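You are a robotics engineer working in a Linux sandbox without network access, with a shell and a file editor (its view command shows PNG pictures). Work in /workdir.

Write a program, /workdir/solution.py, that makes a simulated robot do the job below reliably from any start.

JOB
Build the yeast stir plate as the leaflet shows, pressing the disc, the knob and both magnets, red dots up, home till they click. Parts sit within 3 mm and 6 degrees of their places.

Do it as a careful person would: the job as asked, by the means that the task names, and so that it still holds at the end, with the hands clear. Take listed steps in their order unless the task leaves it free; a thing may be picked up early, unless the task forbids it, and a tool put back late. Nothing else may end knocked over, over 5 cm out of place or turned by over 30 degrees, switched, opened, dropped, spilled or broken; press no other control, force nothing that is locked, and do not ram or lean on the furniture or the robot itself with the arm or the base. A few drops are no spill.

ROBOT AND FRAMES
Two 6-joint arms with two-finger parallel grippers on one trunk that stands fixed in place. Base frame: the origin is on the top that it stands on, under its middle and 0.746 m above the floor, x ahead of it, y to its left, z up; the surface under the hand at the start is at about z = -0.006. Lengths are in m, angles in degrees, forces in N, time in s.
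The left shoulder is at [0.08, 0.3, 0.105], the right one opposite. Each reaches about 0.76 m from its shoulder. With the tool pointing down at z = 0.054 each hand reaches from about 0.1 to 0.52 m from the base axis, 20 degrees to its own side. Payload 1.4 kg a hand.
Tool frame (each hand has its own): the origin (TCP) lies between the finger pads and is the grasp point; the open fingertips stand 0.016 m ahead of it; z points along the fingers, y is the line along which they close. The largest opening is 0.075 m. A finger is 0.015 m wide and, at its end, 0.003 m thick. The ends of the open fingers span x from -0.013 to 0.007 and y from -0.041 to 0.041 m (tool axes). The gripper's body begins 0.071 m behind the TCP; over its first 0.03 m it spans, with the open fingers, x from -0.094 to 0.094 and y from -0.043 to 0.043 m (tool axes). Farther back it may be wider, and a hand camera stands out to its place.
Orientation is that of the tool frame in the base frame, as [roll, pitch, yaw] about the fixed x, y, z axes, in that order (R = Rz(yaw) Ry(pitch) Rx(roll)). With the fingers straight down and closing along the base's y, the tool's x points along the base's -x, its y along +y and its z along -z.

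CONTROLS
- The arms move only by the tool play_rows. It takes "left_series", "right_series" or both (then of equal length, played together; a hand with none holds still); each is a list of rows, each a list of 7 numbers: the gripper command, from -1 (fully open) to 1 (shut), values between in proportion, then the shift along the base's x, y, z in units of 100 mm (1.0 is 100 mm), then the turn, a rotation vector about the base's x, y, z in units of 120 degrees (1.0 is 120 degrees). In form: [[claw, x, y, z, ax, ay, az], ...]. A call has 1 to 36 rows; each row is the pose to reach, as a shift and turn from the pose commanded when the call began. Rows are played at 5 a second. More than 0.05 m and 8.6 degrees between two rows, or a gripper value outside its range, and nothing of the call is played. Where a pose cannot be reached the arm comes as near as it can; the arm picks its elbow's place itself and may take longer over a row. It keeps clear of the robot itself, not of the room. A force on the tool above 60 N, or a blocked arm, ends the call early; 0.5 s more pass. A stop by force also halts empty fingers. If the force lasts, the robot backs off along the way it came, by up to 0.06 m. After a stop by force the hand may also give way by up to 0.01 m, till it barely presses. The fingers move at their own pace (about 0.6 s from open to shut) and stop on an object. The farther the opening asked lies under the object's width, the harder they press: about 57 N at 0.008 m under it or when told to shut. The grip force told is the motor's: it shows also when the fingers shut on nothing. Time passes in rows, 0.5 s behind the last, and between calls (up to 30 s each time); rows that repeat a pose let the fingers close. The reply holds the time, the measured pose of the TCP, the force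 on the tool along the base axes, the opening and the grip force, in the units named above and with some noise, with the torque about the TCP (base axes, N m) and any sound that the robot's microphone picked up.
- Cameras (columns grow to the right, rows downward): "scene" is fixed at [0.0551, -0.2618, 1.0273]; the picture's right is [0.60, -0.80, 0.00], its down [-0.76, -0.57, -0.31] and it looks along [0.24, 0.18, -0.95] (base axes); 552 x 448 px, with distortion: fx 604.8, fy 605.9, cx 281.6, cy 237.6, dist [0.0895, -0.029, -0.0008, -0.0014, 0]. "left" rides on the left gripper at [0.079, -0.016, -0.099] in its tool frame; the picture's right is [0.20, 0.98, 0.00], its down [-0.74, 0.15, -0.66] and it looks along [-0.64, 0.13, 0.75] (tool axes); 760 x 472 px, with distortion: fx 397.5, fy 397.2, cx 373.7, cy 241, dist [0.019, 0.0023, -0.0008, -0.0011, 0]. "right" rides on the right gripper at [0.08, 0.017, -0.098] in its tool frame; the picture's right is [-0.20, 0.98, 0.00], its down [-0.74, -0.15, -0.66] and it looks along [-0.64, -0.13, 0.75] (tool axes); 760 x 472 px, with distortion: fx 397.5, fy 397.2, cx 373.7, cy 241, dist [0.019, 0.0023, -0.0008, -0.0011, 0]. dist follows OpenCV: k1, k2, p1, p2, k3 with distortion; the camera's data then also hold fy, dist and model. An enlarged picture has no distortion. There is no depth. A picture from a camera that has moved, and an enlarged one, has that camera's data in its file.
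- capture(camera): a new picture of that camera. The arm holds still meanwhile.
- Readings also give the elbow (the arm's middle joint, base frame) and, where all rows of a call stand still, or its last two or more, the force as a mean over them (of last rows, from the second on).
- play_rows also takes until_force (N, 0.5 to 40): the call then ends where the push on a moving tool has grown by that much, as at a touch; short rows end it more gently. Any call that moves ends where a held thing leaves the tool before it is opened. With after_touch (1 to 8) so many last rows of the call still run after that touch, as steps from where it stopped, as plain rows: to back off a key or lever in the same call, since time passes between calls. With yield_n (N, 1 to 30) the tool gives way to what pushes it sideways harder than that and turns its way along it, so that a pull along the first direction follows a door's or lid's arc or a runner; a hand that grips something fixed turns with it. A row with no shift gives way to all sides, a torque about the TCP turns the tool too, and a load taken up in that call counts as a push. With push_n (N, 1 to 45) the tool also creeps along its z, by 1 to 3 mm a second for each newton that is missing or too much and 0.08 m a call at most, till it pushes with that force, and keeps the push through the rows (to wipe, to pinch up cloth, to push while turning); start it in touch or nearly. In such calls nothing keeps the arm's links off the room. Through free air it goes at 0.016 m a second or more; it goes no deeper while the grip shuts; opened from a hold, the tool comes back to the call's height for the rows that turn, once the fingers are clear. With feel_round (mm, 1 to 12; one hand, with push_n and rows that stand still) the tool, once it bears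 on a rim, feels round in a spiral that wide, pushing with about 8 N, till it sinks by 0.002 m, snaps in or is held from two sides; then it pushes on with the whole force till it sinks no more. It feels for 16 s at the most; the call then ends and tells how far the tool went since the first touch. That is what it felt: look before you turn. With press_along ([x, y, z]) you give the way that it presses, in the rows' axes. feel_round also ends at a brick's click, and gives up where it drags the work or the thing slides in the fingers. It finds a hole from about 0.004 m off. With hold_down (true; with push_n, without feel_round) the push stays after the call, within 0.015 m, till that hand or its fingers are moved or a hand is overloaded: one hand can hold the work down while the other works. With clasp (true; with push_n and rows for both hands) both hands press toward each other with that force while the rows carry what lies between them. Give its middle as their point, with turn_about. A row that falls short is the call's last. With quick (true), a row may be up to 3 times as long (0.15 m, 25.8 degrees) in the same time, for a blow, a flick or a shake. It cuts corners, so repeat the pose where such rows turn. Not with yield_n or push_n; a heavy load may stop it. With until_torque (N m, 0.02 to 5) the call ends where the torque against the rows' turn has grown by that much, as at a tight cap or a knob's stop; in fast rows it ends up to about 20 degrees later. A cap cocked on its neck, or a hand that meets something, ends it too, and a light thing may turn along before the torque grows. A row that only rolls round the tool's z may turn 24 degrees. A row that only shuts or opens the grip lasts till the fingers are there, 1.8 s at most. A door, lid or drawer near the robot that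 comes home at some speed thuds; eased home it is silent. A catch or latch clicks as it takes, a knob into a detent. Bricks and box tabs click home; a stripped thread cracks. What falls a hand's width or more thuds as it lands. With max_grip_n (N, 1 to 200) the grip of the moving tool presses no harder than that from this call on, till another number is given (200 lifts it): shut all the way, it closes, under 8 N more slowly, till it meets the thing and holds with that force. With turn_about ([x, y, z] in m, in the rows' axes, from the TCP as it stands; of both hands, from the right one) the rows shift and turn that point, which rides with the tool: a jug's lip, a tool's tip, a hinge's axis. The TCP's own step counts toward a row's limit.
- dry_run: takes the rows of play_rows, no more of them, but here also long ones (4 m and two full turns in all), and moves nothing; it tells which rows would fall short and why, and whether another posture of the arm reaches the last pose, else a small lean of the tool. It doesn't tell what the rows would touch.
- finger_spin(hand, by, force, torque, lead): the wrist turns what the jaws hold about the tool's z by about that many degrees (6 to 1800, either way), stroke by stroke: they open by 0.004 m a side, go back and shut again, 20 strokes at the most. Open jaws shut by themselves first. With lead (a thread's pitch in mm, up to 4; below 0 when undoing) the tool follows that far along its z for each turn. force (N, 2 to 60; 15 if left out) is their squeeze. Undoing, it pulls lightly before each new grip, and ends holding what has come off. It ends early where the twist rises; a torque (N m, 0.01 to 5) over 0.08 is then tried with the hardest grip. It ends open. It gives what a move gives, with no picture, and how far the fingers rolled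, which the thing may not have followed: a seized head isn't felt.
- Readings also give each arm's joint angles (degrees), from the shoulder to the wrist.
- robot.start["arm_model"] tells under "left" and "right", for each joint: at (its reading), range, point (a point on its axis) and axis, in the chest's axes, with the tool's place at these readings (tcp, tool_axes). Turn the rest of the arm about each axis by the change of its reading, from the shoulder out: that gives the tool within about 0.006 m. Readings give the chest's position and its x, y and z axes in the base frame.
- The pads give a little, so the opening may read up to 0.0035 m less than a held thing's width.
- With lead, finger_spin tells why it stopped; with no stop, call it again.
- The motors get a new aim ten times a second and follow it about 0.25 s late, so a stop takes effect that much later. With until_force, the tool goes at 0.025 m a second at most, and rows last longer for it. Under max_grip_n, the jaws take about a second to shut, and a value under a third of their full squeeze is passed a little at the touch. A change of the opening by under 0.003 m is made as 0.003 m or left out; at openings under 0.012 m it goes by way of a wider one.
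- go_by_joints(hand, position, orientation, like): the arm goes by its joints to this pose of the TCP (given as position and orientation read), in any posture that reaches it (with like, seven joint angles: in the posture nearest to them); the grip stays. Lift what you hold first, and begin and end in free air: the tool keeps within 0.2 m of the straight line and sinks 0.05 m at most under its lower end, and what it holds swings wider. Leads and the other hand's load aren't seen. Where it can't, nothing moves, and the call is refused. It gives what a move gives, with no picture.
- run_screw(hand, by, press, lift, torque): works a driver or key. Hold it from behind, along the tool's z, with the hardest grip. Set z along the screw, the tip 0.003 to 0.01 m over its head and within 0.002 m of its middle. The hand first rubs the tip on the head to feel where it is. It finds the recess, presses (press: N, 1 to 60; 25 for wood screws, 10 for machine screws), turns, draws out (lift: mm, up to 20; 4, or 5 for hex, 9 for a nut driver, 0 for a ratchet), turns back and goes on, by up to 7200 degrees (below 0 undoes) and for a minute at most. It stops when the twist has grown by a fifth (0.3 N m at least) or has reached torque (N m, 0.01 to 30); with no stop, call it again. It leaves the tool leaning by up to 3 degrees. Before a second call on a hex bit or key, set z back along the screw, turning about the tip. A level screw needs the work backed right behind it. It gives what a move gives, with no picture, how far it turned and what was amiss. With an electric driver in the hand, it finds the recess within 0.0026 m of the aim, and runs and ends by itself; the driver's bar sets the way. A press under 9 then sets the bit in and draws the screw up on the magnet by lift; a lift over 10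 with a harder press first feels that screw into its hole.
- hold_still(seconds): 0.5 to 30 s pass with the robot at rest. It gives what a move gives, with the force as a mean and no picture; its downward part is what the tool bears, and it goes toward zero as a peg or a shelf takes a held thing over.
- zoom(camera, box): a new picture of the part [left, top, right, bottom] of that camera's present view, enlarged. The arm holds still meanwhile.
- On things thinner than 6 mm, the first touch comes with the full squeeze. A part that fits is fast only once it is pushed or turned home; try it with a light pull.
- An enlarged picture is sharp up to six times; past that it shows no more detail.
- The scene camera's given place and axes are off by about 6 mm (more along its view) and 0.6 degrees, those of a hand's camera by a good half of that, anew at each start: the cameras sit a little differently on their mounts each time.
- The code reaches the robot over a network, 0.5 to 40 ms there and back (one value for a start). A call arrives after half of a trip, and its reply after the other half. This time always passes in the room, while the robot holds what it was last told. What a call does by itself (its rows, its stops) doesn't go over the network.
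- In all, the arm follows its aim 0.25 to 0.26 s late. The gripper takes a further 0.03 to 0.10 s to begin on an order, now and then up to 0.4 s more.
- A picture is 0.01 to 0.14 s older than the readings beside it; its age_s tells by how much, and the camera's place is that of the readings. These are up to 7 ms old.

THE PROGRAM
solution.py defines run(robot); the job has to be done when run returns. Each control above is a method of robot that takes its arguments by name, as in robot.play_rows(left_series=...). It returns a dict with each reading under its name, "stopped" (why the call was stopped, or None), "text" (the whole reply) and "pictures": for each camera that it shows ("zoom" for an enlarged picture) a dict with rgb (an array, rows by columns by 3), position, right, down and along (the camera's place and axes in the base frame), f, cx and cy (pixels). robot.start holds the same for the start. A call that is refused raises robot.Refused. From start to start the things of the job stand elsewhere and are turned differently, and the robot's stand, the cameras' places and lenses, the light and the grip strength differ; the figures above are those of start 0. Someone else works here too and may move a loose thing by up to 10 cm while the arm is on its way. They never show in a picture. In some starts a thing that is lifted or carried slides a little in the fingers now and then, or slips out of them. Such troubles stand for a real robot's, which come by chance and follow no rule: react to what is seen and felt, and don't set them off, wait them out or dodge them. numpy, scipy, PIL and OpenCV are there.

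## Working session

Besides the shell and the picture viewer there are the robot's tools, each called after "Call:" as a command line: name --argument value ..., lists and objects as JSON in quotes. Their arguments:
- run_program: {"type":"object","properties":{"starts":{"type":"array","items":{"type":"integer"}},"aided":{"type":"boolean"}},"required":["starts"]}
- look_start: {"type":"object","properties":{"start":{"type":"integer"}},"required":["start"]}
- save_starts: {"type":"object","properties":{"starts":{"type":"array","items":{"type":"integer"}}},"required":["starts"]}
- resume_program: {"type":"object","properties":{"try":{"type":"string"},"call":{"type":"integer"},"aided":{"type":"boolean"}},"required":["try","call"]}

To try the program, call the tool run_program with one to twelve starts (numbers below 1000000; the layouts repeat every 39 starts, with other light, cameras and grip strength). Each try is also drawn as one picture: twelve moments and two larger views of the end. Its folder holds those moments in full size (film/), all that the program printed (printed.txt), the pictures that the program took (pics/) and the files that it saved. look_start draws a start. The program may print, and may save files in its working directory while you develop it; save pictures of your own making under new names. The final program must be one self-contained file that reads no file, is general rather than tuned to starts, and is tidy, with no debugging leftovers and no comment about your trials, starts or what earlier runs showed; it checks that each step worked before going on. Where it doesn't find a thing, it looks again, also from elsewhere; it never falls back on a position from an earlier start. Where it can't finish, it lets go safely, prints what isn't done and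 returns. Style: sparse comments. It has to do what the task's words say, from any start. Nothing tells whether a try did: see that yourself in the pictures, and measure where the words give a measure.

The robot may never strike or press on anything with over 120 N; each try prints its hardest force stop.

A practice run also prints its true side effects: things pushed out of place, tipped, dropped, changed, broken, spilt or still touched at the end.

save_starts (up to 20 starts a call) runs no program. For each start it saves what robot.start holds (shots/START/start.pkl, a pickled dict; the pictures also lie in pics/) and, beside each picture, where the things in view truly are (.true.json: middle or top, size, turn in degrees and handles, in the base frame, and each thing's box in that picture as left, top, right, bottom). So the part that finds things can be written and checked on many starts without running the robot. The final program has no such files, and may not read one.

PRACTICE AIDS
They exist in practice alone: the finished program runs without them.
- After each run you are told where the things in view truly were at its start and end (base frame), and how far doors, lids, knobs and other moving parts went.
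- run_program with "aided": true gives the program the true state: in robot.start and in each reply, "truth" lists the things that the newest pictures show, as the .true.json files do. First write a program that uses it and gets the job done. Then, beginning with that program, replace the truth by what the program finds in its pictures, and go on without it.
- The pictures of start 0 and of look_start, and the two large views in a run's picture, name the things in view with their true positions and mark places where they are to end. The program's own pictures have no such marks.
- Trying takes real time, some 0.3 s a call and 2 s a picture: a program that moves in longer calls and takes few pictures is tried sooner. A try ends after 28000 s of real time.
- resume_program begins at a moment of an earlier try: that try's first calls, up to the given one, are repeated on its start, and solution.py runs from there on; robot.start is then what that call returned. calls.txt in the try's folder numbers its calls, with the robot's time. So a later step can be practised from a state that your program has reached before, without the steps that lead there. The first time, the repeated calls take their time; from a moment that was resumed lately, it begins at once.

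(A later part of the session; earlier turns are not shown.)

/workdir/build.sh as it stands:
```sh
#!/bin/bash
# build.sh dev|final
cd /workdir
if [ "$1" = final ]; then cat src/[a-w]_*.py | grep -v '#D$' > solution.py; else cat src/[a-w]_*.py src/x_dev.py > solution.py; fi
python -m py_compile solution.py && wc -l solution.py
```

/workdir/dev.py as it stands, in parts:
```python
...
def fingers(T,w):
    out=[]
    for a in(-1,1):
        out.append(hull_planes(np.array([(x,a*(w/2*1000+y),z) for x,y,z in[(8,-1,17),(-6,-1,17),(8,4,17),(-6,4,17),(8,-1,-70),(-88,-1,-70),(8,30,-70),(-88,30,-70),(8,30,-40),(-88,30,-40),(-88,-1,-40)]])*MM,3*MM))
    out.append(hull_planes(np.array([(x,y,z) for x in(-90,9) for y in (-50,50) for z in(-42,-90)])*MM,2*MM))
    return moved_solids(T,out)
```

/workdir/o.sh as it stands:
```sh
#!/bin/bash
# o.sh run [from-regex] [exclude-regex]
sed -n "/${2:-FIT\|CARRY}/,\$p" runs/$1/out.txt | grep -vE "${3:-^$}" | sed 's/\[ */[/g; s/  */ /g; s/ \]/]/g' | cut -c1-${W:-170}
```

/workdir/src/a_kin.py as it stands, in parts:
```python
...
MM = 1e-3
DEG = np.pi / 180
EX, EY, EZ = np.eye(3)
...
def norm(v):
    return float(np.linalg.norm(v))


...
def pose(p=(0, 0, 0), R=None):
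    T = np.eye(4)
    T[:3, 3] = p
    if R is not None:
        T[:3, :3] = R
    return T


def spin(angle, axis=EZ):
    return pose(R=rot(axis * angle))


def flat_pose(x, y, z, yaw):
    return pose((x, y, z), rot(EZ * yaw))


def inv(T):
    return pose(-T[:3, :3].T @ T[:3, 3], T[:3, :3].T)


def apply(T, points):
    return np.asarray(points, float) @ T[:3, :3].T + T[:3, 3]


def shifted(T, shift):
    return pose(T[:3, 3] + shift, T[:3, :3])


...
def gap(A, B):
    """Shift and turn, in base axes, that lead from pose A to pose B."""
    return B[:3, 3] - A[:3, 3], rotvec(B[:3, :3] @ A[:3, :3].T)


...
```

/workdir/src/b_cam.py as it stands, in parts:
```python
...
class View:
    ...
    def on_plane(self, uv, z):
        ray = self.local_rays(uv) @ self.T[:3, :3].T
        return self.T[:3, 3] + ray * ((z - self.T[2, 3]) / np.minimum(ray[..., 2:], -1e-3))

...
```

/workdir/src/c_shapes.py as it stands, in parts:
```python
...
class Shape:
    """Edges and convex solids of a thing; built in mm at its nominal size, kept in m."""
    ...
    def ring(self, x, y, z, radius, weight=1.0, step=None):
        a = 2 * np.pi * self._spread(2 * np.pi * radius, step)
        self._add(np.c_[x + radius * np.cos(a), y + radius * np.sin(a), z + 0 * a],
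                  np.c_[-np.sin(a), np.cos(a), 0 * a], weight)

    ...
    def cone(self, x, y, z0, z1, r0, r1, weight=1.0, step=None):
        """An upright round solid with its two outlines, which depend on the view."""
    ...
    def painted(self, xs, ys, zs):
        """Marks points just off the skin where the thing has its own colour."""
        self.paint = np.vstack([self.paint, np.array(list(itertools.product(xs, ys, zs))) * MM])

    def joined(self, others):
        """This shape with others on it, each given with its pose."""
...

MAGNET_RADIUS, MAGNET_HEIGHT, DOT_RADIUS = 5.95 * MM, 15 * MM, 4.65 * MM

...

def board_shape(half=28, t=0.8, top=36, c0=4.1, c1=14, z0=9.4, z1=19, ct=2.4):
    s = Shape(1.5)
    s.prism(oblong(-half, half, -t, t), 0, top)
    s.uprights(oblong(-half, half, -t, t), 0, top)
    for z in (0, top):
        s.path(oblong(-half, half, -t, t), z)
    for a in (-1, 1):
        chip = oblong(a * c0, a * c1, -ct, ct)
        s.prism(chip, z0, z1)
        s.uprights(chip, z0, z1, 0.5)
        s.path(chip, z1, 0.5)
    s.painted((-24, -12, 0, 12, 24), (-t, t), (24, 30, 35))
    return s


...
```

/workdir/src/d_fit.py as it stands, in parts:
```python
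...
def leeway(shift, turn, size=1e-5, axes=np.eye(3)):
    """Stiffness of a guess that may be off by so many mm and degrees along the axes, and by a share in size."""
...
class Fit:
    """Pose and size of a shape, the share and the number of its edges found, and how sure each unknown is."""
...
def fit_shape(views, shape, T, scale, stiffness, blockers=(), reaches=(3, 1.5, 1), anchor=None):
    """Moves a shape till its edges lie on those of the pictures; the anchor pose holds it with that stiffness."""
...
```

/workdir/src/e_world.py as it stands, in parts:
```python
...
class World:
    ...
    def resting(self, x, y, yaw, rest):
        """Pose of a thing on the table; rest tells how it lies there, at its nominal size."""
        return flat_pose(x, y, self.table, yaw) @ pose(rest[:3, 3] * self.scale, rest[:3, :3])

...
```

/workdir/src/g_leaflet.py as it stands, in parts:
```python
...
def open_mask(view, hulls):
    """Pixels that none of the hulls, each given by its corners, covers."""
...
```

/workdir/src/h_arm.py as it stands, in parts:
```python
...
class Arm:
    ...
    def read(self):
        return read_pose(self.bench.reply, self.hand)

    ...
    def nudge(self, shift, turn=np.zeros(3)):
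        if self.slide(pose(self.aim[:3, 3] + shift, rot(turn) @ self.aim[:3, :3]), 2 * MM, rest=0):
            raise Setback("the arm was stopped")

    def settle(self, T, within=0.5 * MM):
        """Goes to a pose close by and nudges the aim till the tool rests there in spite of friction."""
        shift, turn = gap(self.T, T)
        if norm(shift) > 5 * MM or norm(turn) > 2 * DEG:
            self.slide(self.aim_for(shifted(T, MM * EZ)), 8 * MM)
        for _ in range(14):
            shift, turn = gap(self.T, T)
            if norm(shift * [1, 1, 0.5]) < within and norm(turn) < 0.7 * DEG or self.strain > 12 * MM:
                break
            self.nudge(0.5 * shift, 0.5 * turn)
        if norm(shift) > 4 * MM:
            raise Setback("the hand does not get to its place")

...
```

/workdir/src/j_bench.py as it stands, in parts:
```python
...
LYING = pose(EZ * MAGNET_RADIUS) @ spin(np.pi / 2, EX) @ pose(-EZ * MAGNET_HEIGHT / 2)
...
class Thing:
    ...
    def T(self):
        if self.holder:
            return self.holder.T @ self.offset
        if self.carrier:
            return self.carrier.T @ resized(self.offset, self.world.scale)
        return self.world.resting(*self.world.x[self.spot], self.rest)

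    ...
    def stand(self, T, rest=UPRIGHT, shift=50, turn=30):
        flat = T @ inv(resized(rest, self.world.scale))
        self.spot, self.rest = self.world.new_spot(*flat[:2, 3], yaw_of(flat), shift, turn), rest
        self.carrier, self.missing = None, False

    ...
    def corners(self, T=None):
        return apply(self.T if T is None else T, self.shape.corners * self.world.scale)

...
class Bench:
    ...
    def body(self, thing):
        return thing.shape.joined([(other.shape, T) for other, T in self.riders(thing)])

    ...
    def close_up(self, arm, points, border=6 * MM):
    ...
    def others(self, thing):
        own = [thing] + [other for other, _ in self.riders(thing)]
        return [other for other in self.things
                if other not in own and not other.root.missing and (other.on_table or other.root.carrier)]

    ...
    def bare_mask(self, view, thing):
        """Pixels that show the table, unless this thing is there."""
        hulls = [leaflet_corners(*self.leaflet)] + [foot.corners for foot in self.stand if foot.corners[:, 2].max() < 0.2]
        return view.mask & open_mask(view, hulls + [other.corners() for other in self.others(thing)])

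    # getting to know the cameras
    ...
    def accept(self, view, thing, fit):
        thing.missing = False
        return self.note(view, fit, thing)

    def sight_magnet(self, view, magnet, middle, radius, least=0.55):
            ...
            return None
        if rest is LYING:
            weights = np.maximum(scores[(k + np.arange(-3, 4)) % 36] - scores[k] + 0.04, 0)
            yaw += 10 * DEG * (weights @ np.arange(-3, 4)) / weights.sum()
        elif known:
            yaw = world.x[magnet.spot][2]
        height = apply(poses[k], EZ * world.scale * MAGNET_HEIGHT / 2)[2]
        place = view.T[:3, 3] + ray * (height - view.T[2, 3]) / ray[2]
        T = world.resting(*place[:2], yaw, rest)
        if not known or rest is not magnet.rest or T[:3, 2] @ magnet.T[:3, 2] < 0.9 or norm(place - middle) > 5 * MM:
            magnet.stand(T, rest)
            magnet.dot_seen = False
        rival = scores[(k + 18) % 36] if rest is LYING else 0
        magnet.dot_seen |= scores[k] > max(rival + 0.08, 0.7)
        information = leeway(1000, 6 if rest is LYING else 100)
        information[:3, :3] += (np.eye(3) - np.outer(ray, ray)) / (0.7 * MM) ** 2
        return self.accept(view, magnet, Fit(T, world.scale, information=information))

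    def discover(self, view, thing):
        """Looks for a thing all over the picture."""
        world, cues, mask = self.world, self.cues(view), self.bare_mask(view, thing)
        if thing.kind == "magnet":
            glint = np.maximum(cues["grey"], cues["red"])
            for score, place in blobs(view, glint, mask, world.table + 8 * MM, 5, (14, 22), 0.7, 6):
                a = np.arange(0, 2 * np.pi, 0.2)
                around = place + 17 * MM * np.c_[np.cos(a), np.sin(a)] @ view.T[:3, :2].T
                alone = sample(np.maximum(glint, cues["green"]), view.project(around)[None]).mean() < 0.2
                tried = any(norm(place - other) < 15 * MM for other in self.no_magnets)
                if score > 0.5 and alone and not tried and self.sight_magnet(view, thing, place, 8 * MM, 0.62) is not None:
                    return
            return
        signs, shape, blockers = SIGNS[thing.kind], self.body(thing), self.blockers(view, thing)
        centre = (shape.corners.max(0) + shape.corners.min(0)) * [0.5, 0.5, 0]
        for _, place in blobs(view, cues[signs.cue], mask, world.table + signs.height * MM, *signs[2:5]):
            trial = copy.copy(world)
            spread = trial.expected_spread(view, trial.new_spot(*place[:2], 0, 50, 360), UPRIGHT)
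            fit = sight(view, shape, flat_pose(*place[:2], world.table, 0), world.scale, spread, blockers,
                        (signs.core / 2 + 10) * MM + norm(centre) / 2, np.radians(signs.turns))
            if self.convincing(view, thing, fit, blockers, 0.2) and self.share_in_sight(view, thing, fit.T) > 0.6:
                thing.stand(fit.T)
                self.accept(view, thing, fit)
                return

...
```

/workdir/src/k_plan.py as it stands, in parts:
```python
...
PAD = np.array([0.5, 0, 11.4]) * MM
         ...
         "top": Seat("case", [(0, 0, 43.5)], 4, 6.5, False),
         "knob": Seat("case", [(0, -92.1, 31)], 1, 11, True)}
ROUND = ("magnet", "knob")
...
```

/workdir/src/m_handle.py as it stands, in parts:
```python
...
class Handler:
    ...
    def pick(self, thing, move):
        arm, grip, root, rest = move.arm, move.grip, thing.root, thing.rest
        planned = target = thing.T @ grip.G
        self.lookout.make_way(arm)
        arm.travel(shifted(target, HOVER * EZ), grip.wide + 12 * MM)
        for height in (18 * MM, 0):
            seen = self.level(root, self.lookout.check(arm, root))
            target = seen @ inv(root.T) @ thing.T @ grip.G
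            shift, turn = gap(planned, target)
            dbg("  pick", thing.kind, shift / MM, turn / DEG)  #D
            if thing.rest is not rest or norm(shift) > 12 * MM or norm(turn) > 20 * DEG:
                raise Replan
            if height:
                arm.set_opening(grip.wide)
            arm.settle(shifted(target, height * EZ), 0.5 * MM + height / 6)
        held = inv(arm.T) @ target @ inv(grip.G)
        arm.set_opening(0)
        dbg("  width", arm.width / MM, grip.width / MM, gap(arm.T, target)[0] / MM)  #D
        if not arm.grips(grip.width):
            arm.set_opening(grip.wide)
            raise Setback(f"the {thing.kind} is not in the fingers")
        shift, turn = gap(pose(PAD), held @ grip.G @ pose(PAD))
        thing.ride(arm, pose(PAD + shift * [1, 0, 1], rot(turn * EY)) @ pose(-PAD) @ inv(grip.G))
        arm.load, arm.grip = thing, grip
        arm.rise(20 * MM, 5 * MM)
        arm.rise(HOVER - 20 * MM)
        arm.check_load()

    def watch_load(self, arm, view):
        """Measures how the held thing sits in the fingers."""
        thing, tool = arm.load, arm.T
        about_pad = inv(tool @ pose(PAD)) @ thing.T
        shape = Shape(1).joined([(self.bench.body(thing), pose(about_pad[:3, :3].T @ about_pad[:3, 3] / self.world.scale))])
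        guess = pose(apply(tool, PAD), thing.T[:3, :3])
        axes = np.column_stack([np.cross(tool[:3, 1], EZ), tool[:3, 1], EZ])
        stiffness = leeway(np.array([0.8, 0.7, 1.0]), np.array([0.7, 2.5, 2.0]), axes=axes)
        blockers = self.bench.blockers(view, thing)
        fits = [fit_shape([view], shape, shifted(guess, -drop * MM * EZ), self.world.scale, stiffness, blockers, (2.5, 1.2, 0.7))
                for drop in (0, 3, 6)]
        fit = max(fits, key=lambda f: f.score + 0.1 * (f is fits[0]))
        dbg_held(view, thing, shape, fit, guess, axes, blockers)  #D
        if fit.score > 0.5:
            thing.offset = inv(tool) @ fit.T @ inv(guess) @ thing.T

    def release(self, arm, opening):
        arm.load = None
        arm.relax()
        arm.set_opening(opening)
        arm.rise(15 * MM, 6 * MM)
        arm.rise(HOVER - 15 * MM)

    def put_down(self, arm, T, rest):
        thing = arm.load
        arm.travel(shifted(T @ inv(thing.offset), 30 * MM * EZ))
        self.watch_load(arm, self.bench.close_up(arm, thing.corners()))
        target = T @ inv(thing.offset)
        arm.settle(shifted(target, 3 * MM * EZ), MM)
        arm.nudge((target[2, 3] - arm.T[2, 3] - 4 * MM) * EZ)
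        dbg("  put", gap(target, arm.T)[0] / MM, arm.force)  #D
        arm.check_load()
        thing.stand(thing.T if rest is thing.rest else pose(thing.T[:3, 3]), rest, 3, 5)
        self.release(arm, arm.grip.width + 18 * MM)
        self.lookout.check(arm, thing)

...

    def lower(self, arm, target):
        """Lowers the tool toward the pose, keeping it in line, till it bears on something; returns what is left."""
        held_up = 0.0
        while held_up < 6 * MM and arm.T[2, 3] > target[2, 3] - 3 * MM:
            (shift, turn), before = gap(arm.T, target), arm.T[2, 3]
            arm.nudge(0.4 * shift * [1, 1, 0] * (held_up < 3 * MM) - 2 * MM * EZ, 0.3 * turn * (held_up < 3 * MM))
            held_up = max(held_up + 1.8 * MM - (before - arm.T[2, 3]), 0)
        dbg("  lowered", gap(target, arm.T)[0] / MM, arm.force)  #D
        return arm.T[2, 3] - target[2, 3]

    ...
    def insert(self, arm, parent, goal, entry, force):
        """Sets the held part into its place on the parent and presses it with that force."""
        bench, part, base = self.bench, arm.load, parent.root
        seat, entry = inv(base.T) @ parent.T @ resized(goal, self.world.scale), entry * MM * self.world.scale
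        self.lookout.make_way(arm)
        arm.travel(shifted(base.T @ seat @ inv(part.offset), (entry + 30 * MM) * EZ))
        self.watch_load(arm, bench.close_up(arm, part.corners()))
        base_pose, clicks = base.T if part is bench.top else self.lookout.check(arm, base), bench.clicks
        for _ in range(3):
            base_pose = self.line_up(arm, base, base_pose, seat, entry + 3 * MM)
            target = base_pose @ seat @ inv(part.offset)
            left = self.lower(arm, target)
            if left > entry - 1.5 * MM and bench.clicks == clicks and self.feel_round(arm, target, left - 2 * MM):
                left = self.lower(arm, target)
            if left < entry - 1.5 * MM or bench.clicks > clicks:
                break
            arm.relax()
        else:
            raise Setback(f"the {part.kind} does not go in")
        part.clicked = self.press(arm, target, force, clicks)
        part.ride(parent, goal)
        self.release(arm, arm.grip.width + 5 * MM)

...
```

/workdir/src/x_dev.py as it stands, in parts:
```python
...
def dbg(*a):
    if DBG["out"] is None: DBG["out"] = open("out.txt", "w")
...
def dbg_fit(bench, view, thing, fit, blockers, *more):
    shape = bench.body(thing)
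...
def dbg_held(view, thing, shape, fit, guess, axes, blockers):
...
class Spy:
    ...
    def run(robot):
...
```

View /workdir/tmp/a.png

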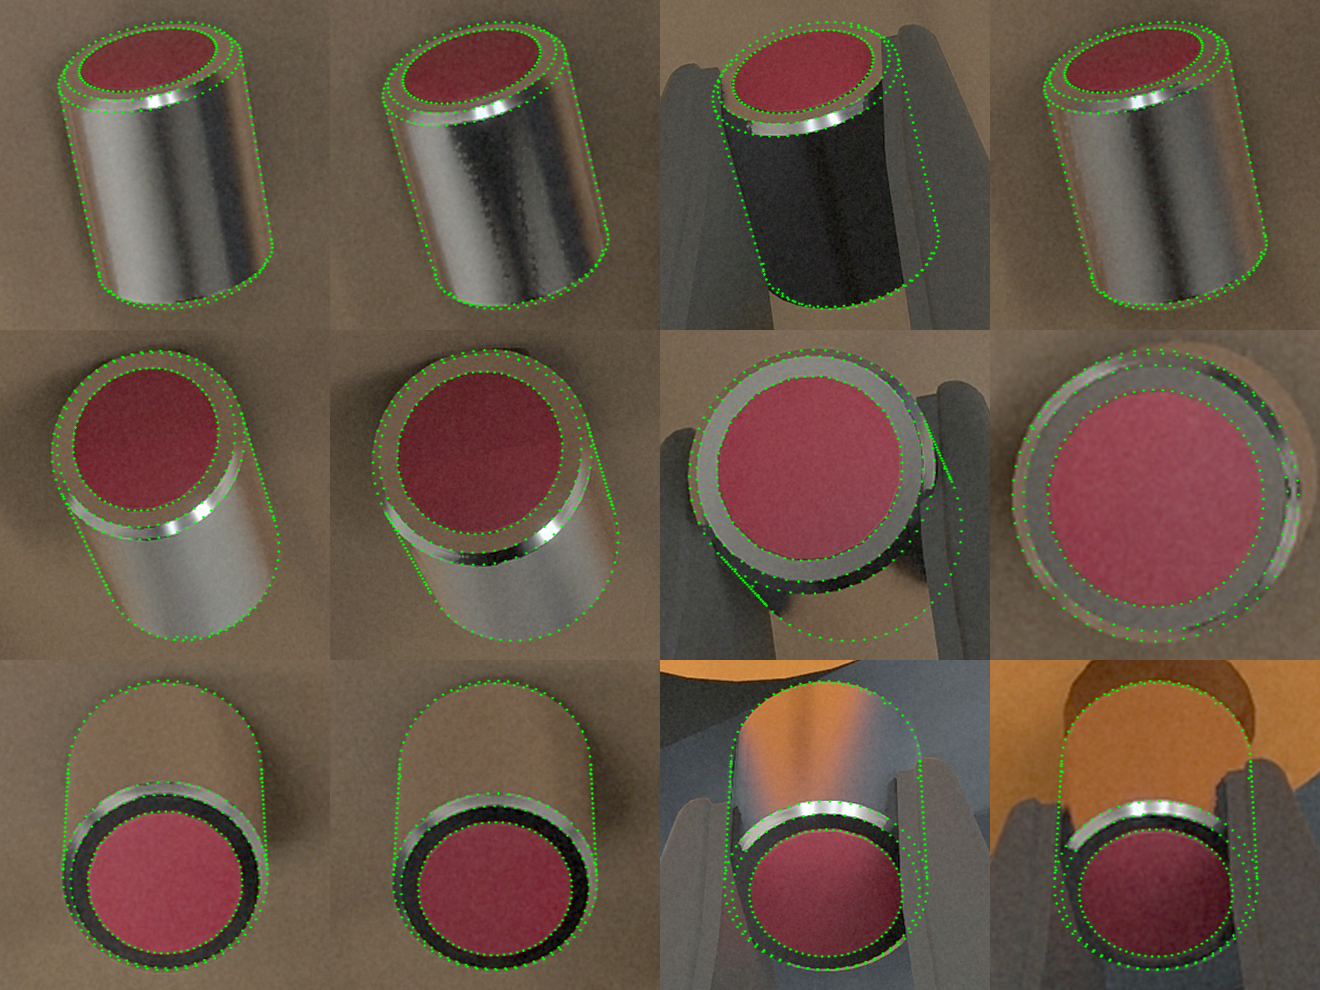

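```bash
cd /workdir
cat > ed.py <<'E'
import sys
def sub(f,a,b,n=1):
    p='/workdir/src/'+f; s=open(p).read()
    assert s.count(a)>=1, (f,'NOT FOUND',a[:70])
    assert n!=1 or s.count(a)==1, (f,'AMBIGUOUS',a[:70])
    open(p,'w').write(s.replace(a,b))
def between(f,a,b,new):
    p='/workdir/src/'+f; s=open(p).read(); i=s.index(a); j=s.index(b,i+1) if b else len(s)
    open(p,'w').write(s[:i]+new+s[j:])
E
python - <<'E'
from ed import *
between('c_shapes.py','MAGNET_RADIUS, MAGNET_HEIGHT','def board_shape','''MAGNET_RADIUS, MAGNET_HEIGHT, DOT_RADIUS = 6 * MM, 15 * MM, 4.5 * MM


def magnet_shape():
    s = Shape(1)
    s.cone(0, 0, 0.55, 14.4, 6, 6)
    s.cone(0, 0, 0, 15, 5.5, 5.5, 0)
    for z, radius in ((0, 5.5), (0.55, 6), (14.4, 6), (15, 5.5)):
        s.ring(0, 0, z, radius, 0.5)
    s.ring(0, 0, 15, DOT_RADIUS / MM, step=0.5)
    s.painted((-2, 0, 2), (-2, 0, 2), (15,))
    return s


''')
between('j_bench.py','''        T = world.resting(*place[:2], yaw, rest)
        if not known''','    def discover','''        fit = Fit(world.resting(*place[:2], yaw, rest), world.scale, information=leeway(1000, 6 if rest is LYING else 100))
        fit.information[:3, :3] += (np.eye(3) - np.outer(ray, ray)) / (0.7 * MM) ** 2
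        if view.focal[0] * MM > 4 * norm(place - view.T[:3, 3]):
            fit = self.outline_magnet(view, magnet, fit.T, ray, rest is LYING) or fit
        if not known or rest is not magnet.rest or fit.T[:3, 2] @ magnet.T[:3, 2] < 0.9 or norm(gap(fit.T, magnet.T)[0]) > 6 * MM:
            magnet.stand(fit.T, rest)
            magnet.dot_seen = False
        rival = scores[(k + 18) % 36] if rest is LYING else 0
        magnet.dot_seen |= scores[k] > max(rival + 0.08, 0.7)
        return self.accept(view, magnet, fit)

    def outline_magnet(self, view, magnet, T, ray, lying):
        """Refines a magnet's pose by its edges, which also tell its distance."""
        stiffness = leeway(1, np.array([0.7, 0.7, 8 if lying else 0.7]))
        stiffness[:3, :3] = np.linalg.inv(np.eye(3) * (2 * MM) ** 2 + np.outer(ray, ray) * (3 * MM / ray[2]) ** 2)
        dot, blockers = pose(apply(T, EZ * MAGNET_HEIGHT * self.world.scale)), self.blockers(view, magnet)
        fit = max((fit_shape([view], magnet.shape, dot @ spin(turn * DEG) @ inv(dot) @ T, self.world.scale, stiffness,
                             blockers, (2, 1, 0.5)) for turn in ((0, -8, 8) if lying else (0,))), key=lambda f: f.score)
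        dbg_fit(self, view, magnet, fit, blockers, gap(T, fit.T)[0] / MM, gap(T, fit.T)[1] / DEG)  #D
        return fit if fit.score > 0.65 else None

''')
between('m_handle.py','    def watch_load','    def release','''    def watch_load(self, arm, view=None, lifted=True):
        """Measures how the held thing sits in the fingers. Once lifted, it can only have slid down or swung."""
        thing, tool, scale = arm.load, arm.T, self.world.scale
        view = view or self.bench.close_up(arm, thing.corners())
        about_pad = inv(tool @ pose(PAD)) @ thing.T
        shape = Shape(1).joined([(self.bench.body(thing), pose(about_pad[:3, :3].T @ about_pad[:3, 3] / scale))])
        guess = pose(apply(tool, PAD), thing.T[:3, :3])
        axes = np.column_stack([np.cross(tool[:3, 1], EZ), tool[:3, 1], EZ])
        shifts, turns, drops = ([0.4, 0.4, 1], [0.7, 2.5, 2], (0, 2.5, 5)) if lifted else ([1.5, 0.7, 1], [0.7, 1, 3], (0,))
        stiffness, blockers = leeway(np.array(shifts), np.array(turns), axes=axes), self.bench.blockers(view, thing)
        fits = [fit_shape([view], shape, shifted(guess, -drop * MM * EZ), scale, stiffness, blockers, (2.5, 1.2, 0.6))
                for drop in drops]
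        fit = max(fits, key=lambda f: f.score + 0.1 * (f is fits[0]))
        dbg_held(view, thing, shape, fit, guess, axes, blockers)  #D
        if fit.score > 0.5:
            thing.offset = inv(tool) @ fit.T @ inv(guess) @ thing.T

''')
sub('m_handle.py','''        arm.load, arm.grip = thing, grip
''','''        arm.load, arm.grip = thing, grip
        self.watch_load(arm, lifted=False)
''')
sub('m_handle.py','self.watch_load(arm, self.bench.close_up(arm, thing.corners()))','self.watch_load(arm)')
sub('m_handle.py','self.watch_load(arm, bench.close_up(arm, part.corners()))','self.watch_load(arm)')
sub('m_handle.py','''        arm.settle(shifted(target, 3 * MM * EZ), MM)
        arm.nudge((target[2, 3] - arm.T[2, 3] - 4 * MM) * EZ)
        dbg("  put", gap(target, arm.T)[0] / MM, arm.force)  #D
''','''        arm.settle(shifted(target, 6 * MM * EZ), 2 * MM)
        self.lower(arm, shifted(target, -3 * MM * EZ), 4 * MM)
''')
sub('m_handle.py','def lower(self, arm, target):','def lower(self, arm, target, firmly=6 * MM):')
sub('m_handle.py','while held_up < 6 * MM and','while held_up < firmly and')
sub('j_bench.py','''        return view.mask & open_mask(view, hulls + [other.corners() for other in self.others(thing)])
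''','''        x, y, yaw, _ = self.leaflet
        points = view.on_plane(np.indices(view.mask.shape)[::-1].transpose(1, 2, 0)[::4, ::4], self.world.table)
        sideways, back, _ = apply(inv(flat_pose(x, y, 0, yaw)), points).transpose(2, 0, 1)
        in_front = cv2.resize(((np.abs(sideways) < 0.66) & (back < 0.07)).astype(np.uint8), view.mask.shape[::-1])
        return view.mask & in_front & open_mask(view, hulls + [other.corners() for other in self.others(thing)])
''')
E
./build.sh dev
```

```text
2327 solution.py
```

Call:
run_program --starts '[0]' --aided true

```text
start 0: the program ran to its end; ended at 648 s after 556 calls; force stops 0; side effects: none; picture: runs/023_start0/film.png
truly, at the start (base frame, m): stir plate case middle [0.297, -0.174, 0.019], turned -79.0 degrees; speed board middle [0.218, 0.037, 0.018], turned -109.0 degrees; fan middle [0.259, -0.06, 0.006], turned -34.0 degrees; stir plate top middle [0.401, -0.325, 0.004], turned -22.0 degrees; magnet disc middle [0.35, 0.171, 0.0], turned 162.0 degrees; magnet middle [0.419, -0.136, 0.0], turned 3.0 degrees; magnet middle [0.368, -0.002, 0.0], turned -71.0 degrees; speed knob middle [0.372, -0.46, 0.004], turned 28.0 degrees; leaflet middle [0.576, -0.078, 0.118], turned -86.0 degrees; dried wort tub middle [0.578, 0.565, 0.064], turned -83.0 degrees; slotted block middle [0.218, 0.037, 0.002], turned -109.0 degrees
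truly, at the end (base frame, m): stir plate case middle [0.297, -0.174, 0.019], turned -79.0 degrees; speed board middle [0.366, -0.161, 0.018], turned 101.0 degrees; fan middle [0.321, -0.169, 0.015], turned -169.0 degrees; stir plate top middle [0.321, -0.169, 0.047], turned -169.0 degrees; magnet disc middle [0.321, -0.169, 0.027], turned 101.0 degrees; magnet middle [0.318, -0.155, 0.035], turned 153.0 degrees; speed knob middle [0.233, -0.186, 0.033], turned -60.0 degrees; slotted block middle [0.218, 0.037, 0.002], turned -109.0 degrees
```

```bash
cd /workdir && ./o.sh 023_start0 "CARRY magnet" "  fit f... [^m]|register|state|  magnet f" | head -150
```

```text
206|236 CARRY magnet right 2.662 [0.25 -0.35 -0.]
209|250 fit f075 magnet 0.90 n121 [-0.06 1.61 -3.33] [-0.54 -0.06 1.48]
209|250 pick magnet [-1.66 -2.36 -2.29] [0. 0. 2.86]
211|253 SETBACK the hand does not get to its place
223|260 transfer magnet 6 25 0.684
223|260 CARRY magnet right 3.506 [0.26 -0.32 -0.]
225|270 fit f083 magnet 0.81 n64 [-0.68 -3.02 -3.18] [0.25 0. 1.25]
225|270 pick magnet [-0.4 -0.75 -2.75] [0. -0. 0.38]
227|273 SETBACK the hand does not get to its place
239|279 transfer magnet 6 25 0.607
239|279 CARRY magnet right 2.96 [0.31 -0.03 -0.]
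241|289 fit f090 magnet 0.89 n119 [-0.17 1.12 -2.4] [-0.51 -0.03 1.27]
241|289 pick magnet [-0.74 0.95 -1.91] [-0. -0. -0.14]
244|292 fit f092 magnet 0.90 n121 [-0.22 1.14 -2.01] [-0.5 -0.06 1.39]
244|292 pick magnet [-1.11 1.39 -1.55] [-0. -0. -0.1]
252|299 width 10.0 11.623 [0.02 -0.68 -0.16]
253|299 held f093 magnet 0.95 n94 [-0.42 -0.21 0.12] [-0. 0.59 0.03]
257|306 held f094 magnet 0.94 n91 [0.12 0.23 -0.33] [0.01 0.2 -0.13]
265|314 lowered [-0.47 -0.41 2.89] [-1. -0.5 3.1]
270|318 fit f096 magnet 0.91 n122 [-0.21 0.3 0.14] [-0.25 0.45 1.02]
270|318 transfer magnet 4 25 0.427
270|318 CARRY magnet left 3.213 [0.3 -0.04 -0.01]
273|330 fit f098 magnet 0.93 n122 [-1.34 -0.23 0.71] [0. -0. 2.91]
273|330 pick magnet [0.56 0.01 0.44] [-0. 0. -0.32]
276|333 fit f100 magnet 0.94 n123 [-0.63 0.04 0.18] [-0. 0.01 1.33]
276|333 pick magnet [1.47 0.7 0.12] [-0. -0. -0.24]
281|338 width 10.0 11.621 [-0.48 -0.53 0.52]
282|338 held f101 magnet 0.96 n77 [0.13 0.19 0.16] [0.01 -0.02 0.02]
286|346 held f102 magnet 0.98 n73 [0.41 0.1 0.02] [-0.03 0.14 -0.26]
294|354 lowered [-0.14 -0.54 3.03] [1.7 -1.1 3.1]
299|358 fit f104 magnet 0.96 n98 [0. -0.15 0.68] [-0.09 0.08 0.]
299|358 FIT magnet right 1.216 -0.0
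302|369 fit f106 magnet 0.94 n123 [-0.07 -0.04 0.05] [-0.02 0.11 0.]
302|369 pick magnet [0.16 1.08 -0.17] [0. 0. -0.]
305|372 fit f108 magnet 0.96 n127 [-0.27 0.07 0.42] [0.05 0.12 0.]
305|372 pick magnet [-0.53 1.45 -0.01] [0. 0. 0.01]
312|378 width 10.0 11.618 [-0.06 -0.13 -0.27]
313|378 held f109 magnet 0.96 n71 [0.38 0.01 -0.04] [0.03 0.35 -0.]
317|387 held f110 magnet 0.97 n67 [-0.06 -0.22 0.16] [-0.02 -0.28 -0.03]
324|392 held f112 magnet 0.97 n65 [0.04 -0.04 0.01] [-0.03 0.05 -0.]
324|392 line [-0.12 1.12 -8.06] [0.53 0.01 0.24]
324|392 TRUTH magnet(15.5,0.4 z43.4 yaw-161 tilt0)
330|396 held f114 magnet 0.98 n65 [0.06 -0.07 0.01] [-0.01 -0.06 -0.01]
330|396 line [-0.07 -0.62 -8.6] [-0.09 -0.05 -0.11]
330|396 TRUTH magnet(14.4,0.6 z43.4 yaw-161 tilt0)
336|401 TEXT ['heard: snap']
339|404 lowered [0.77 0.65 -0.21] [1.9 0.8 5.9]
347|411 SEATED magnet [0.09 -0.09 0.06] [0.23 -0.04 -0.04] True
347|411 TRUTH magnet(14.4,0.6 z35.1 yaw-161 tilt0)
347|411 fit f117 magnet 0.93 n100 1.0
347|411 transfer magnet 6 25 0.661
347|411 CARRY magnet left 1.489 [0.34 -0. -0.01]
350|424 fit f119 magnet 0.93 n124 [0.43 -0.12 -0.12] [-0.01 0.03 -1.41]
350|424 pick magnet [-0.26 0.08 -0.07] [0. 0. 0.02]
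353|428 fit f121 magnet 0.94 n123 [0.69 0.08 -0.25] [-0.01 0.05 -0.42]
353|428 pick magnet [0.05 0.38 -0.18] [-0. -0. 0.1]
364|437 width 10.0 11.627 [0.41 -0.43 0.51]
365|437 held f122 magnet 0.95 n73 [0.15 0.35 0.41] [0.02 -0.02 -0.12]
369|444 held f123 magnet 0.99 n73 [0.09 0.13 0.07] [-0.01 0.08 -0.21]
377|452 lowered [0.12 0.05 2.91] [0.2 0.6 2.6]
382|456 fit f125 magnet 0.96 n99 [-0. -0.15 0.62] [0.01 0.12 0.]
382|456 FIT magnet right 1.215 -0.0
385|467 fit f127 magnet 0.93 n122 [-0.08 -0.07 -0.2] [0.1 0.23 -0.]
385|467 pick magnet [0.11 0.21 -0.18] [0. 0. -0.]
387|470 SETBACK the hand does not get to its place
399|477 FIT magnet right 1.215 -0.0
401|486 fit f133 magnet 0.93 n122 [-0.03 -0.11 -0.27] [0.1 0.24 -0.]
401|486 pick magnet [-1.27 0.46 -0.26] [0. 0. -0.]
403|489 SETBACK the hand does not get to its place
415|496 FIT magnet right 1.215 -0.0
417|505 fit f139 magnet 0.93 n122 [0.01 -0.14 -0.34] [0.1 0.13 0.]
417|505 pick magnet [-1.08 0. -0.32] [0. 0. -0.]
420|508 fit f141 magnet 0.94 n125 [-0.06 -0.05 -0.14] [0.07 0.25 -0.]
420|508 pick magnet [-0.84 -0.01 -0.09] [0. 0. -0.01]
426|514 width 9.9 11.628 [0.3 0.09 0.76]
427|514 held f142 magnet 0.96 n66 [-0.54 -0.23 0.51] [-0.06 0.08 -0.02]
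431|524 held f143 magnet 0.97 n68 [0.1 0.08 0.56] [0.01 0.03 0.]
437|528 held f145 magnet 0.97 n69 [-0.14 0.18 -0.51] [0.01 0.06 -0.02]
437|528 line [-0.27 0.65 -8.9] [-0.09 -0.01 0.44]
437|528 TRUTH magnet(14.4,0.6 z35.1 yaw-161 tilt0) magnet(-12.9,0.6 z45.4 yaw-129 tilt0)
442|531 held f147 magnet 0.98 n71 [0.01 0.05 0.15] [0.03 -0.2 -0.]
442|531 line [-0.45 0.78 -9.28] [0.06 -0.09 0.37]
442|531 TRUTH magnet(14.4,0.6 z35.1 yaw-161 tilt0) magnet(-12.9,0.6 z44.4 yaw-129 tilt0)
447|534 held f149 magnet 0.97 n69 [-0.14 -0.24 -0.15] [0.01 0.01 0.03]
447|534 line [-0.06 -0.23 -9.25] [0.13 -0.05 -0.02]
447|534 TRUTH magnet(14.4,0.6 z35.1 yaw-161 tilt0) magnet(-13.9,0.8 z44.4 yaw-128 tilt0)
451|538 TEXT ['heard: snap']
455|542 lowered [0.59 0.32 -1.04] [2.4 2. 7.]
463|548 SEATED magnet [0.04 -0. -0.09] [-0.1 0.1 0.01] True
463|548 TRUTH magnet(14.4,0.6 z35.1 yaw-161 tilt0) magnet(-15.1,0.0 z35.1 yaw-128 tilt0)
463|548 fit f152 magnet 0.96 n105 1.0
463|548 FIT top right 1.179 -0.0
465|553 pick top [-0.06 -0.52 -1.65] [0. 0. 0.03]
468|556 pick top [-0.09 -0.51 -1.35] [0. 0. -0.12]
478|564 width 55.1 56.028 [-0.02 0.07 1.17]
479|564 held f155 top 0.88 n163 [0.97 0.27 1.37] [-0.19 0.35 -0.03]
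483|573 held f156 top 0.92 n171 [-0.06 -0.17 -0.25] [0.06 -0.03 0.29]
488|577 held f157 top 0.90 n165 [-0.2 0. 0.09] [-0.09 0.09 -0.31]
488|577 line [-0.48 -0.28 -9.65] [-0.4 -0.23 0.54]
488|577 TRUTH top(-0.3,0.3 z53.6 yaw-90 tilt1)
496|584 lowered [0.1 0.22 0.41] [2.4 0.4 6.4]
504|591 SEATED top [-0.01 -0.07 -0.07] [-0.14 0.22 0.03] False
504|591 TRUTH top(-0.3,0.3 z44.4 yaw-90 tilt0)
504|591 FIT knob right 1.537 -12.0
506|595 pick knob [0.41 0.1 1.4] [-0. -0. -0.58]
509|598 pick knob [0.61 0.13 0.69] [-0. 0. -1.33]
516|604 width 25.8 26.559 [0.79 -0.19 1.3]
517|604 held f163 knob 0.80 n98 [-0.1 0.27 1.01] [-0.15 -0.77 -0.01]
522|617 held f164 knob 0.81 n100 [0.14 -0.08 -0.02] [-0.13 -0.79 -0.03]
526|620 held f166 knob 0.78 n95 [-0.32 0.01 0.19] [-0.24 -0.36 0.01]
526|620 line [-0.26 -0.59 -14.] [-0.35 -0.28 -0.06]
526|620 TRUTH knob(-0.2,-91.2 z44.4 yaw19 tilt0)
536|629 lowered [0.48 0.08 1.58] [-1.9 1. 6.6]
537|631 TEXT ['heard: snap']
537|631 press [-0.05 -0.01 0.38] [-3.8 1.1 10.1]
545|637 SEATED knob [0.16 -0.23 1.22] [0.23 0.33 0.01] True
545|637 TRUTH knob(-0.4,-92.2 z31.0 yaw19 tilt0)
556|644 TRUTH board(0.4,47.4 z6.2 yaw-180 tilt0) fan(-0.3,0.3 z10.3 yaw-90 tilt0) top(-0.3,0.3 z44.4 yaw-90 tilt0) disc(-0.3,0.3 z28.9 yaw-180 tilt0) magnet(14.4,0.6 z35.
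556|644 END cpu 73.083
```

View /workdir/runs/023_start0/film.png

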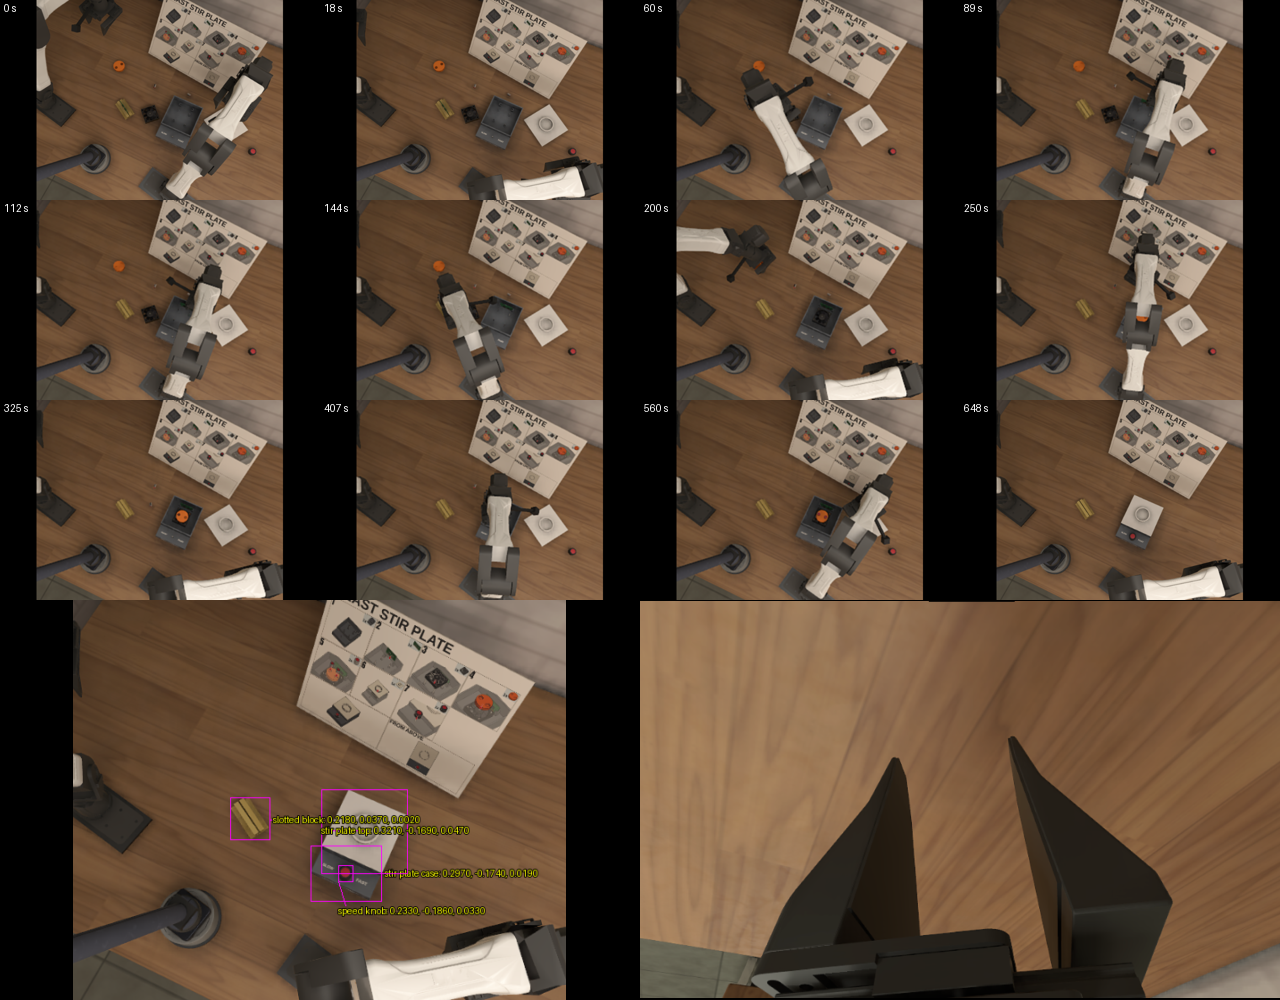

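```bash
cd /workdir && python - <<'E'
from ed import *
sub('h_arm.py','if norm(shift) > 4 * MM:\n','if norm(shift) > 3 * MM + 2 * within:\n')
sub('k_plan.py','(0, -92.1, 31)], 1, 11,','(0, -92.1, 31.8)], 1, 10,')
E
./build.sh dev
cat > s.sh <<'E'
#!/bin/bash
# s.sh run... : one-screen summary
for r in "$@"; do for d in runs/${r}_start*; do echo "== $d"; grep -E "CARRY|FIT|DRAG|SETBACK|REPLAN|SEATED|Error|END|TEXT|NOT DONE" $d/out.txt | grep -v "heard: snap'\]" | sed 's/\[ */[/g; s/  */ /g; s/ \]/]/g' | python -c "
import sys,re
o=[]
for l in sys.stdin:
    l=l.strip(); n,l=l.split(' ',1) if '|' in l[:9] else ('',l); n=n.split('|')[0]
    if l.startswith('SEATED'):
        v=[abs(float(x)) for x in re.findall(r'-?\d+\.\d*',l)]; l='ok' if max(v[:3])<1.3 and max(v[3:])<2.5 else l
        o.append(l)
    elif l.startswith('FIT'): w=l.split(); o.append(f'{n}:{w[1]}-{w[2][0]}')
    elif l.startswith('CARRY'): w=l.split(); o.append(f'{n}:carry {w[1]}-{w[2][0]}')
    else: o.append(n+':'+l[:110])
print('; '.join(o)[:${N:-1300}])
"; done; done
E
chmod +x s.sh
```

```text
2327 solution.py
```

Call:
run_program --starts '[1,3,4,5,7,10]' --aided true

```text
start 1: the program ran to its end; ended at 328 s after 289 calls; force stops 0; side effects: none; picture: runs/024_start1/film.png
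truly, at the start (base frame, m): stir plate case middle [0.284, -0.153, 0.017], turned -71.0 degrees; speed board middle [0.296, 0.041, 0.016], turned -96.0 degrees; fan middle [0.184, 0.002, 0.004], turned -22.0 degrees; stir plate top middle [0.434, -0.43, 0.002], turned 99.0 degrees; magnet disc middle [0.408, 0.11, -0.002], turned 103.0 degrees; magnet middle [0.429, -0.246, -0.002], turned 72.0 degrees; magnet middle [0.316, 0.168, -0.002], turned -145.0 degrees; speed knob middle [0.32, -0.362, 0.002], turned 84.0 degrees; slotted block middle [0.296, 0.041, 0.0], turned -96.0 degrees; leaflet middle [0.633, -0.005, 0.128], turned -82.0 degrees; dried wort tub middle [0.605, 0.632, 0.072], turned -84.0 degrees
truly, at the end (base frame, m): stir plate case middle [0.284, -0.153, 0.017], turned -71.0 degrees; speed board middle [0.353, -0.129, 0.016], turned -72.0 degrees; fan middle [0.308, -0.145, 0.014], turned -71.0 degrees; stir plate top middle [0.434, -0.43, 0.002], turned 99.0 degrees; magnet disc middle [0.408, 0.11, -0.002], turned 103.0 degrees; magnet middle [0.429, -0.246, -0.002], turned 72.0 degrees; magnet middle [0.316, 0.168, -0.002], turned -145.0 degrees; speed knob middle [0.32, -0.362, 0.002], turned 84.0 degrees; slotted block middle [0.295, 0.041, 0.0], turned -96.0 degrees

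start 3: the program ran to its end; ended at 688 s after 596 calls; force stops 0; side effects: none; picture: runs/024_start3/film.png
truly, at the start (base frame, m): stir plate case middle [0.178, -0.021, 0.023], turned 101.0 degrees; speed board middle [0.32, 0.152, 0.022], turned -53.0 degrees; fan middle [0.241, 0.294, 0.009], turned -84.0 degrees; stir plate top middle [0.24, -0.249, 0.008], turned -1.0 degrees; magnet disc middle [0.405, 0.35, 0.003], turned -96.0 degrees; magnet middle [0.425, -0.035, 0.003], turned -151.0 degrees; magnet middle [0.393, 0.135, 0.003], turned -41.0 degrees; speed knob middle [0.357, -0.213, 0.007], turned 109.0 degrees; slotted block middle [0.32, 0.152, 0.006], turned -53.0 degrees; leaflet middle [0.625, -0.039, 0.127], turned -87.0 degrees
truly, at the end (base frame, m): stir plate case middle [0.234, -0.018, 0.023], turned 101.0 degrees; speed board middle [0.16, -0.033, 0.022], turned -79.0 degrees; fan middle [0.207, -0.023, 0.02], turned 11.0 degrees; stir plate top middle [0.208, -0.023, 0.054], turned 101.0 degrees; magnet disc middle [0.207, -0.023, 0.033], turned -79.0 degrees; magnet middle [0.204, -0.009, 0.041], turned 123.0 degrees; magnet middle [0.21, -0.038, 0.041], turned 91.0 degrees; speed knob middle [0.302, -0.004, 0.04], turned -152.0 degrees; slotted block middle [0.32, 0.152, 0.006], turned -53.0 degrees

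start 4: the program ran to its end; ended at 243 s after 202 calls; force stops 0; side effects: none; picture: runs/024_start4/film.png
truly, at the start (base frame, m): stir plate case middle [0.282, -0.18, 0.019], turned 35.0 degrees; speed board middle [0.372, 0.045, 0.018], turned -96.0 degrees; fan middle [0.454, -0.047, 0.006], turned -112.0 degrees; stir plate top middle [0.375, -0.409, 0.005], turned 31.0 degrees; magnet disc middle [0.245, 0.153, 0.001], turned 1.0 degrees; magnet middle [0.301, -0.048, 0.001], turned -10.0 degrees; magnet middle [0.474, 0.108, 0.001], turned -32.0 degrees; speed knob middle [0.434, -0.164, 0.004], turned 118.0 degrees; slotted block middle [0.372, 0.045, 0.003], turned -96.0 degrees; leaflet middle [0.621, -0.111, 0.118], turned -88.0 degrees
truly, at the end (base frame, m): stir plate case middle [0.282, -0.18, 0.019], turned 35.0 degrees; speed board middle [0.243, -0.123, 0.018], turned -145.0 degrees; fan middle [0.454, -0.047, 0.006], turned -112.0 degrees; stir plate top middle [0.375, -0.409, 0.005], turned 31.0 degrees; magnet disc middle [0.245, 0.153, 0.001], turned 1.0 degrees; magnet middle [0.301, -0.048, 0.001], turned -10.0 degrees; magnet middle [0.474, 0.108, 0.001], turned -32.0 degrees; speed knob middle [0.434, -0.164, 0.004], turned 118.0 degrees; slotted block middle [0.371, 0.045, 0.003], turned -96.0 degrees

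start 5: the program ran to its end; ended at 663 s after 573 calls; force stops 0; side effects: none; picture: runs/024_start5/film.png
truly, at the start (base frame, m): stir plate case middle [0.28, -0.171, 0.022], turned 71.0 degrees; speed board middle [0.422, -0.084, 0.021], turned -84.0 degrees; fan middle [0.371, 0.203, 0.01], turned 97.0 degrees; stir plate top middle [0.312, -0.447, 0.008], turned -92.0 degrees; magnet disc middle [0.248, 0.108, 0.004], turned -104.0 degrees; magnet middle [0.288, -0.022, 0.004], turned 86.0 degrees; magnet middle [0.169, 0.044, 0.004], turned 148.0 degrees; speed knob middle [0.426, -0.453, 0.007], turned -99.0 degrees; slotted block middle [0.422, -0.084, 0.006], turned -84.0 degrees; leaflet middle [0.611, -0.081, 0.137], turned -98.0 degrees; dried wort tub middle [0.717, 0.506, 0.07], turned -92.0 degrees
truly, at the end (base frame, m): stir plate case middle [0.28, -0.171, 0.022], turned 71.0 degrees; speed board middle [0.216, -0.148, 0.021], turned 71.0 degrees; fan middle [0.258, -0.163, 0.019], turned 71.0 degrees; stir plate top middle [0.258, -0.163, 0.05], turned -19.0 degrees; magnet disc middle [0.258, -0.163, 0.031], turned 71.0 degrees; magnet middle [0.263, -0.15, 0.038], turned -114.0 degrees; magnet middle [0.254, -0.176, 0.038], turned -37.0 degrees; speed knob middle [0.34, -0.191, 0.036], turned 36.0 degrees; slotted block middle [0.421, -0.084, 0.006], turned -84.0 degrees

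start 7: the program ran to its end; ended at 582 s after 516 calls; force stops 0; side effects: none; picture: runs/024_start7/film.png
truly, at the start (base frame, m): stir plate case middle [0.287, 0.04, 0.025], turned 87.0 degrees; speed board middle [0.287, 0.214, 0.024], turned -57.0 degrees; fan middle [0.384, 0.33, 0.011], turned 158.0 degrees; stir plate top middle [0.497, -0.321, 0.01], turned 10.0 degrees; magnet disc middle [0.235, 0.348, 0.006], turned -170.0 degrees; magnet middle [0.11, 0.054, 0.005], turned 74.0 degrees; magnet middle [0.348, 0.253, 0.005], turned 113.0 degrees; speed knob middle [0.391, -0.071, 0.009], turned 143.0 degrees; slotted block middle [0.287, 0.214, 0.008], turned -57.0 degrees; leaflet middle [0.628, 0.094, 0.131], turned -72.0 degrees
truly, at the end (base frame, m): stir plate case middle [0.287, 0.04, 0.025], turned 87.0 degrees; speed board middle [0.215, 0.044, 0.024], turned -93.0 degrees; stir plate top middle [0.262, 0.04, 0.054], turned -3.0 degrees; magnet middle [0.262, 0.027, 0.041], turned -107.0 degrees; speed knob middle [0.354, 0.036, 0.04], turned 101.0 degrees; slotted block middle [0.287, 0.214, 0.008], turned -57.0 degrees

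start 10: the program ran to its end; ended at 742 s after 622 calls; force stops 0; side effects: none; picture: runs/024_start10/film.png
truly, at the start (base frame, m): stir plate case middle [0.266, -0.135, 0.024], turned -99.0 degrees; speed board middle [0.222, 0.004, 0.023], turned -81.0 degrees; fan middle [0.166, 0.237, 0.01], turned 76.0 degrees; stir plate top middle [0.27, -0.362, 0.009], turned 105.0 degrees; magnet disc middle [0.194, 0.133, 0.005], turned 163.0 degrees; magnet middle [0.397, 0.008, 0.005], turned -14.0 degrees; magnet middle [0.291, 0.045, 0.005], turned 53.0 degrees; speed knob middle [0.337, -0.518, 0.008], turned -118.0 degrees; leaflet middle [0.593, -0.16, 0.134], turned -77.0 degrees; slotted block middle [0.222, 0.004, 0.007], turned -81.0 degrees; dried wort tub middle [0.597, 0.592, 0.071], turned -87.0 degrees
truly, at the end (base frame, m): stir plate case middle [0.266, -0.135, 0.024], turned -99.0 degrees; speed board middle [0.338, -0.147, 0.023], turned -99.0 degrees; fan middle [0.292, -0.139, 0.021], turned 171.0 degrees; stir plate top middle [0.27, -0.362, 0.009], turned 105.0 degrees; magnet disc middle [0.292, -0.139, 0.033], turned 81.0 degrees; magnet middle [0.329, 0.071, 0.006], turned 68.0 degrees; magnet middle [0.289, -0.154, 0.041], turned 41.0 degrees; speed knob middle [0.337, -0.518, 0.008], turned -118.0 degrees; slotted block middle [0.222, 0.004, 0.007], turned -81.0 degrees
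```

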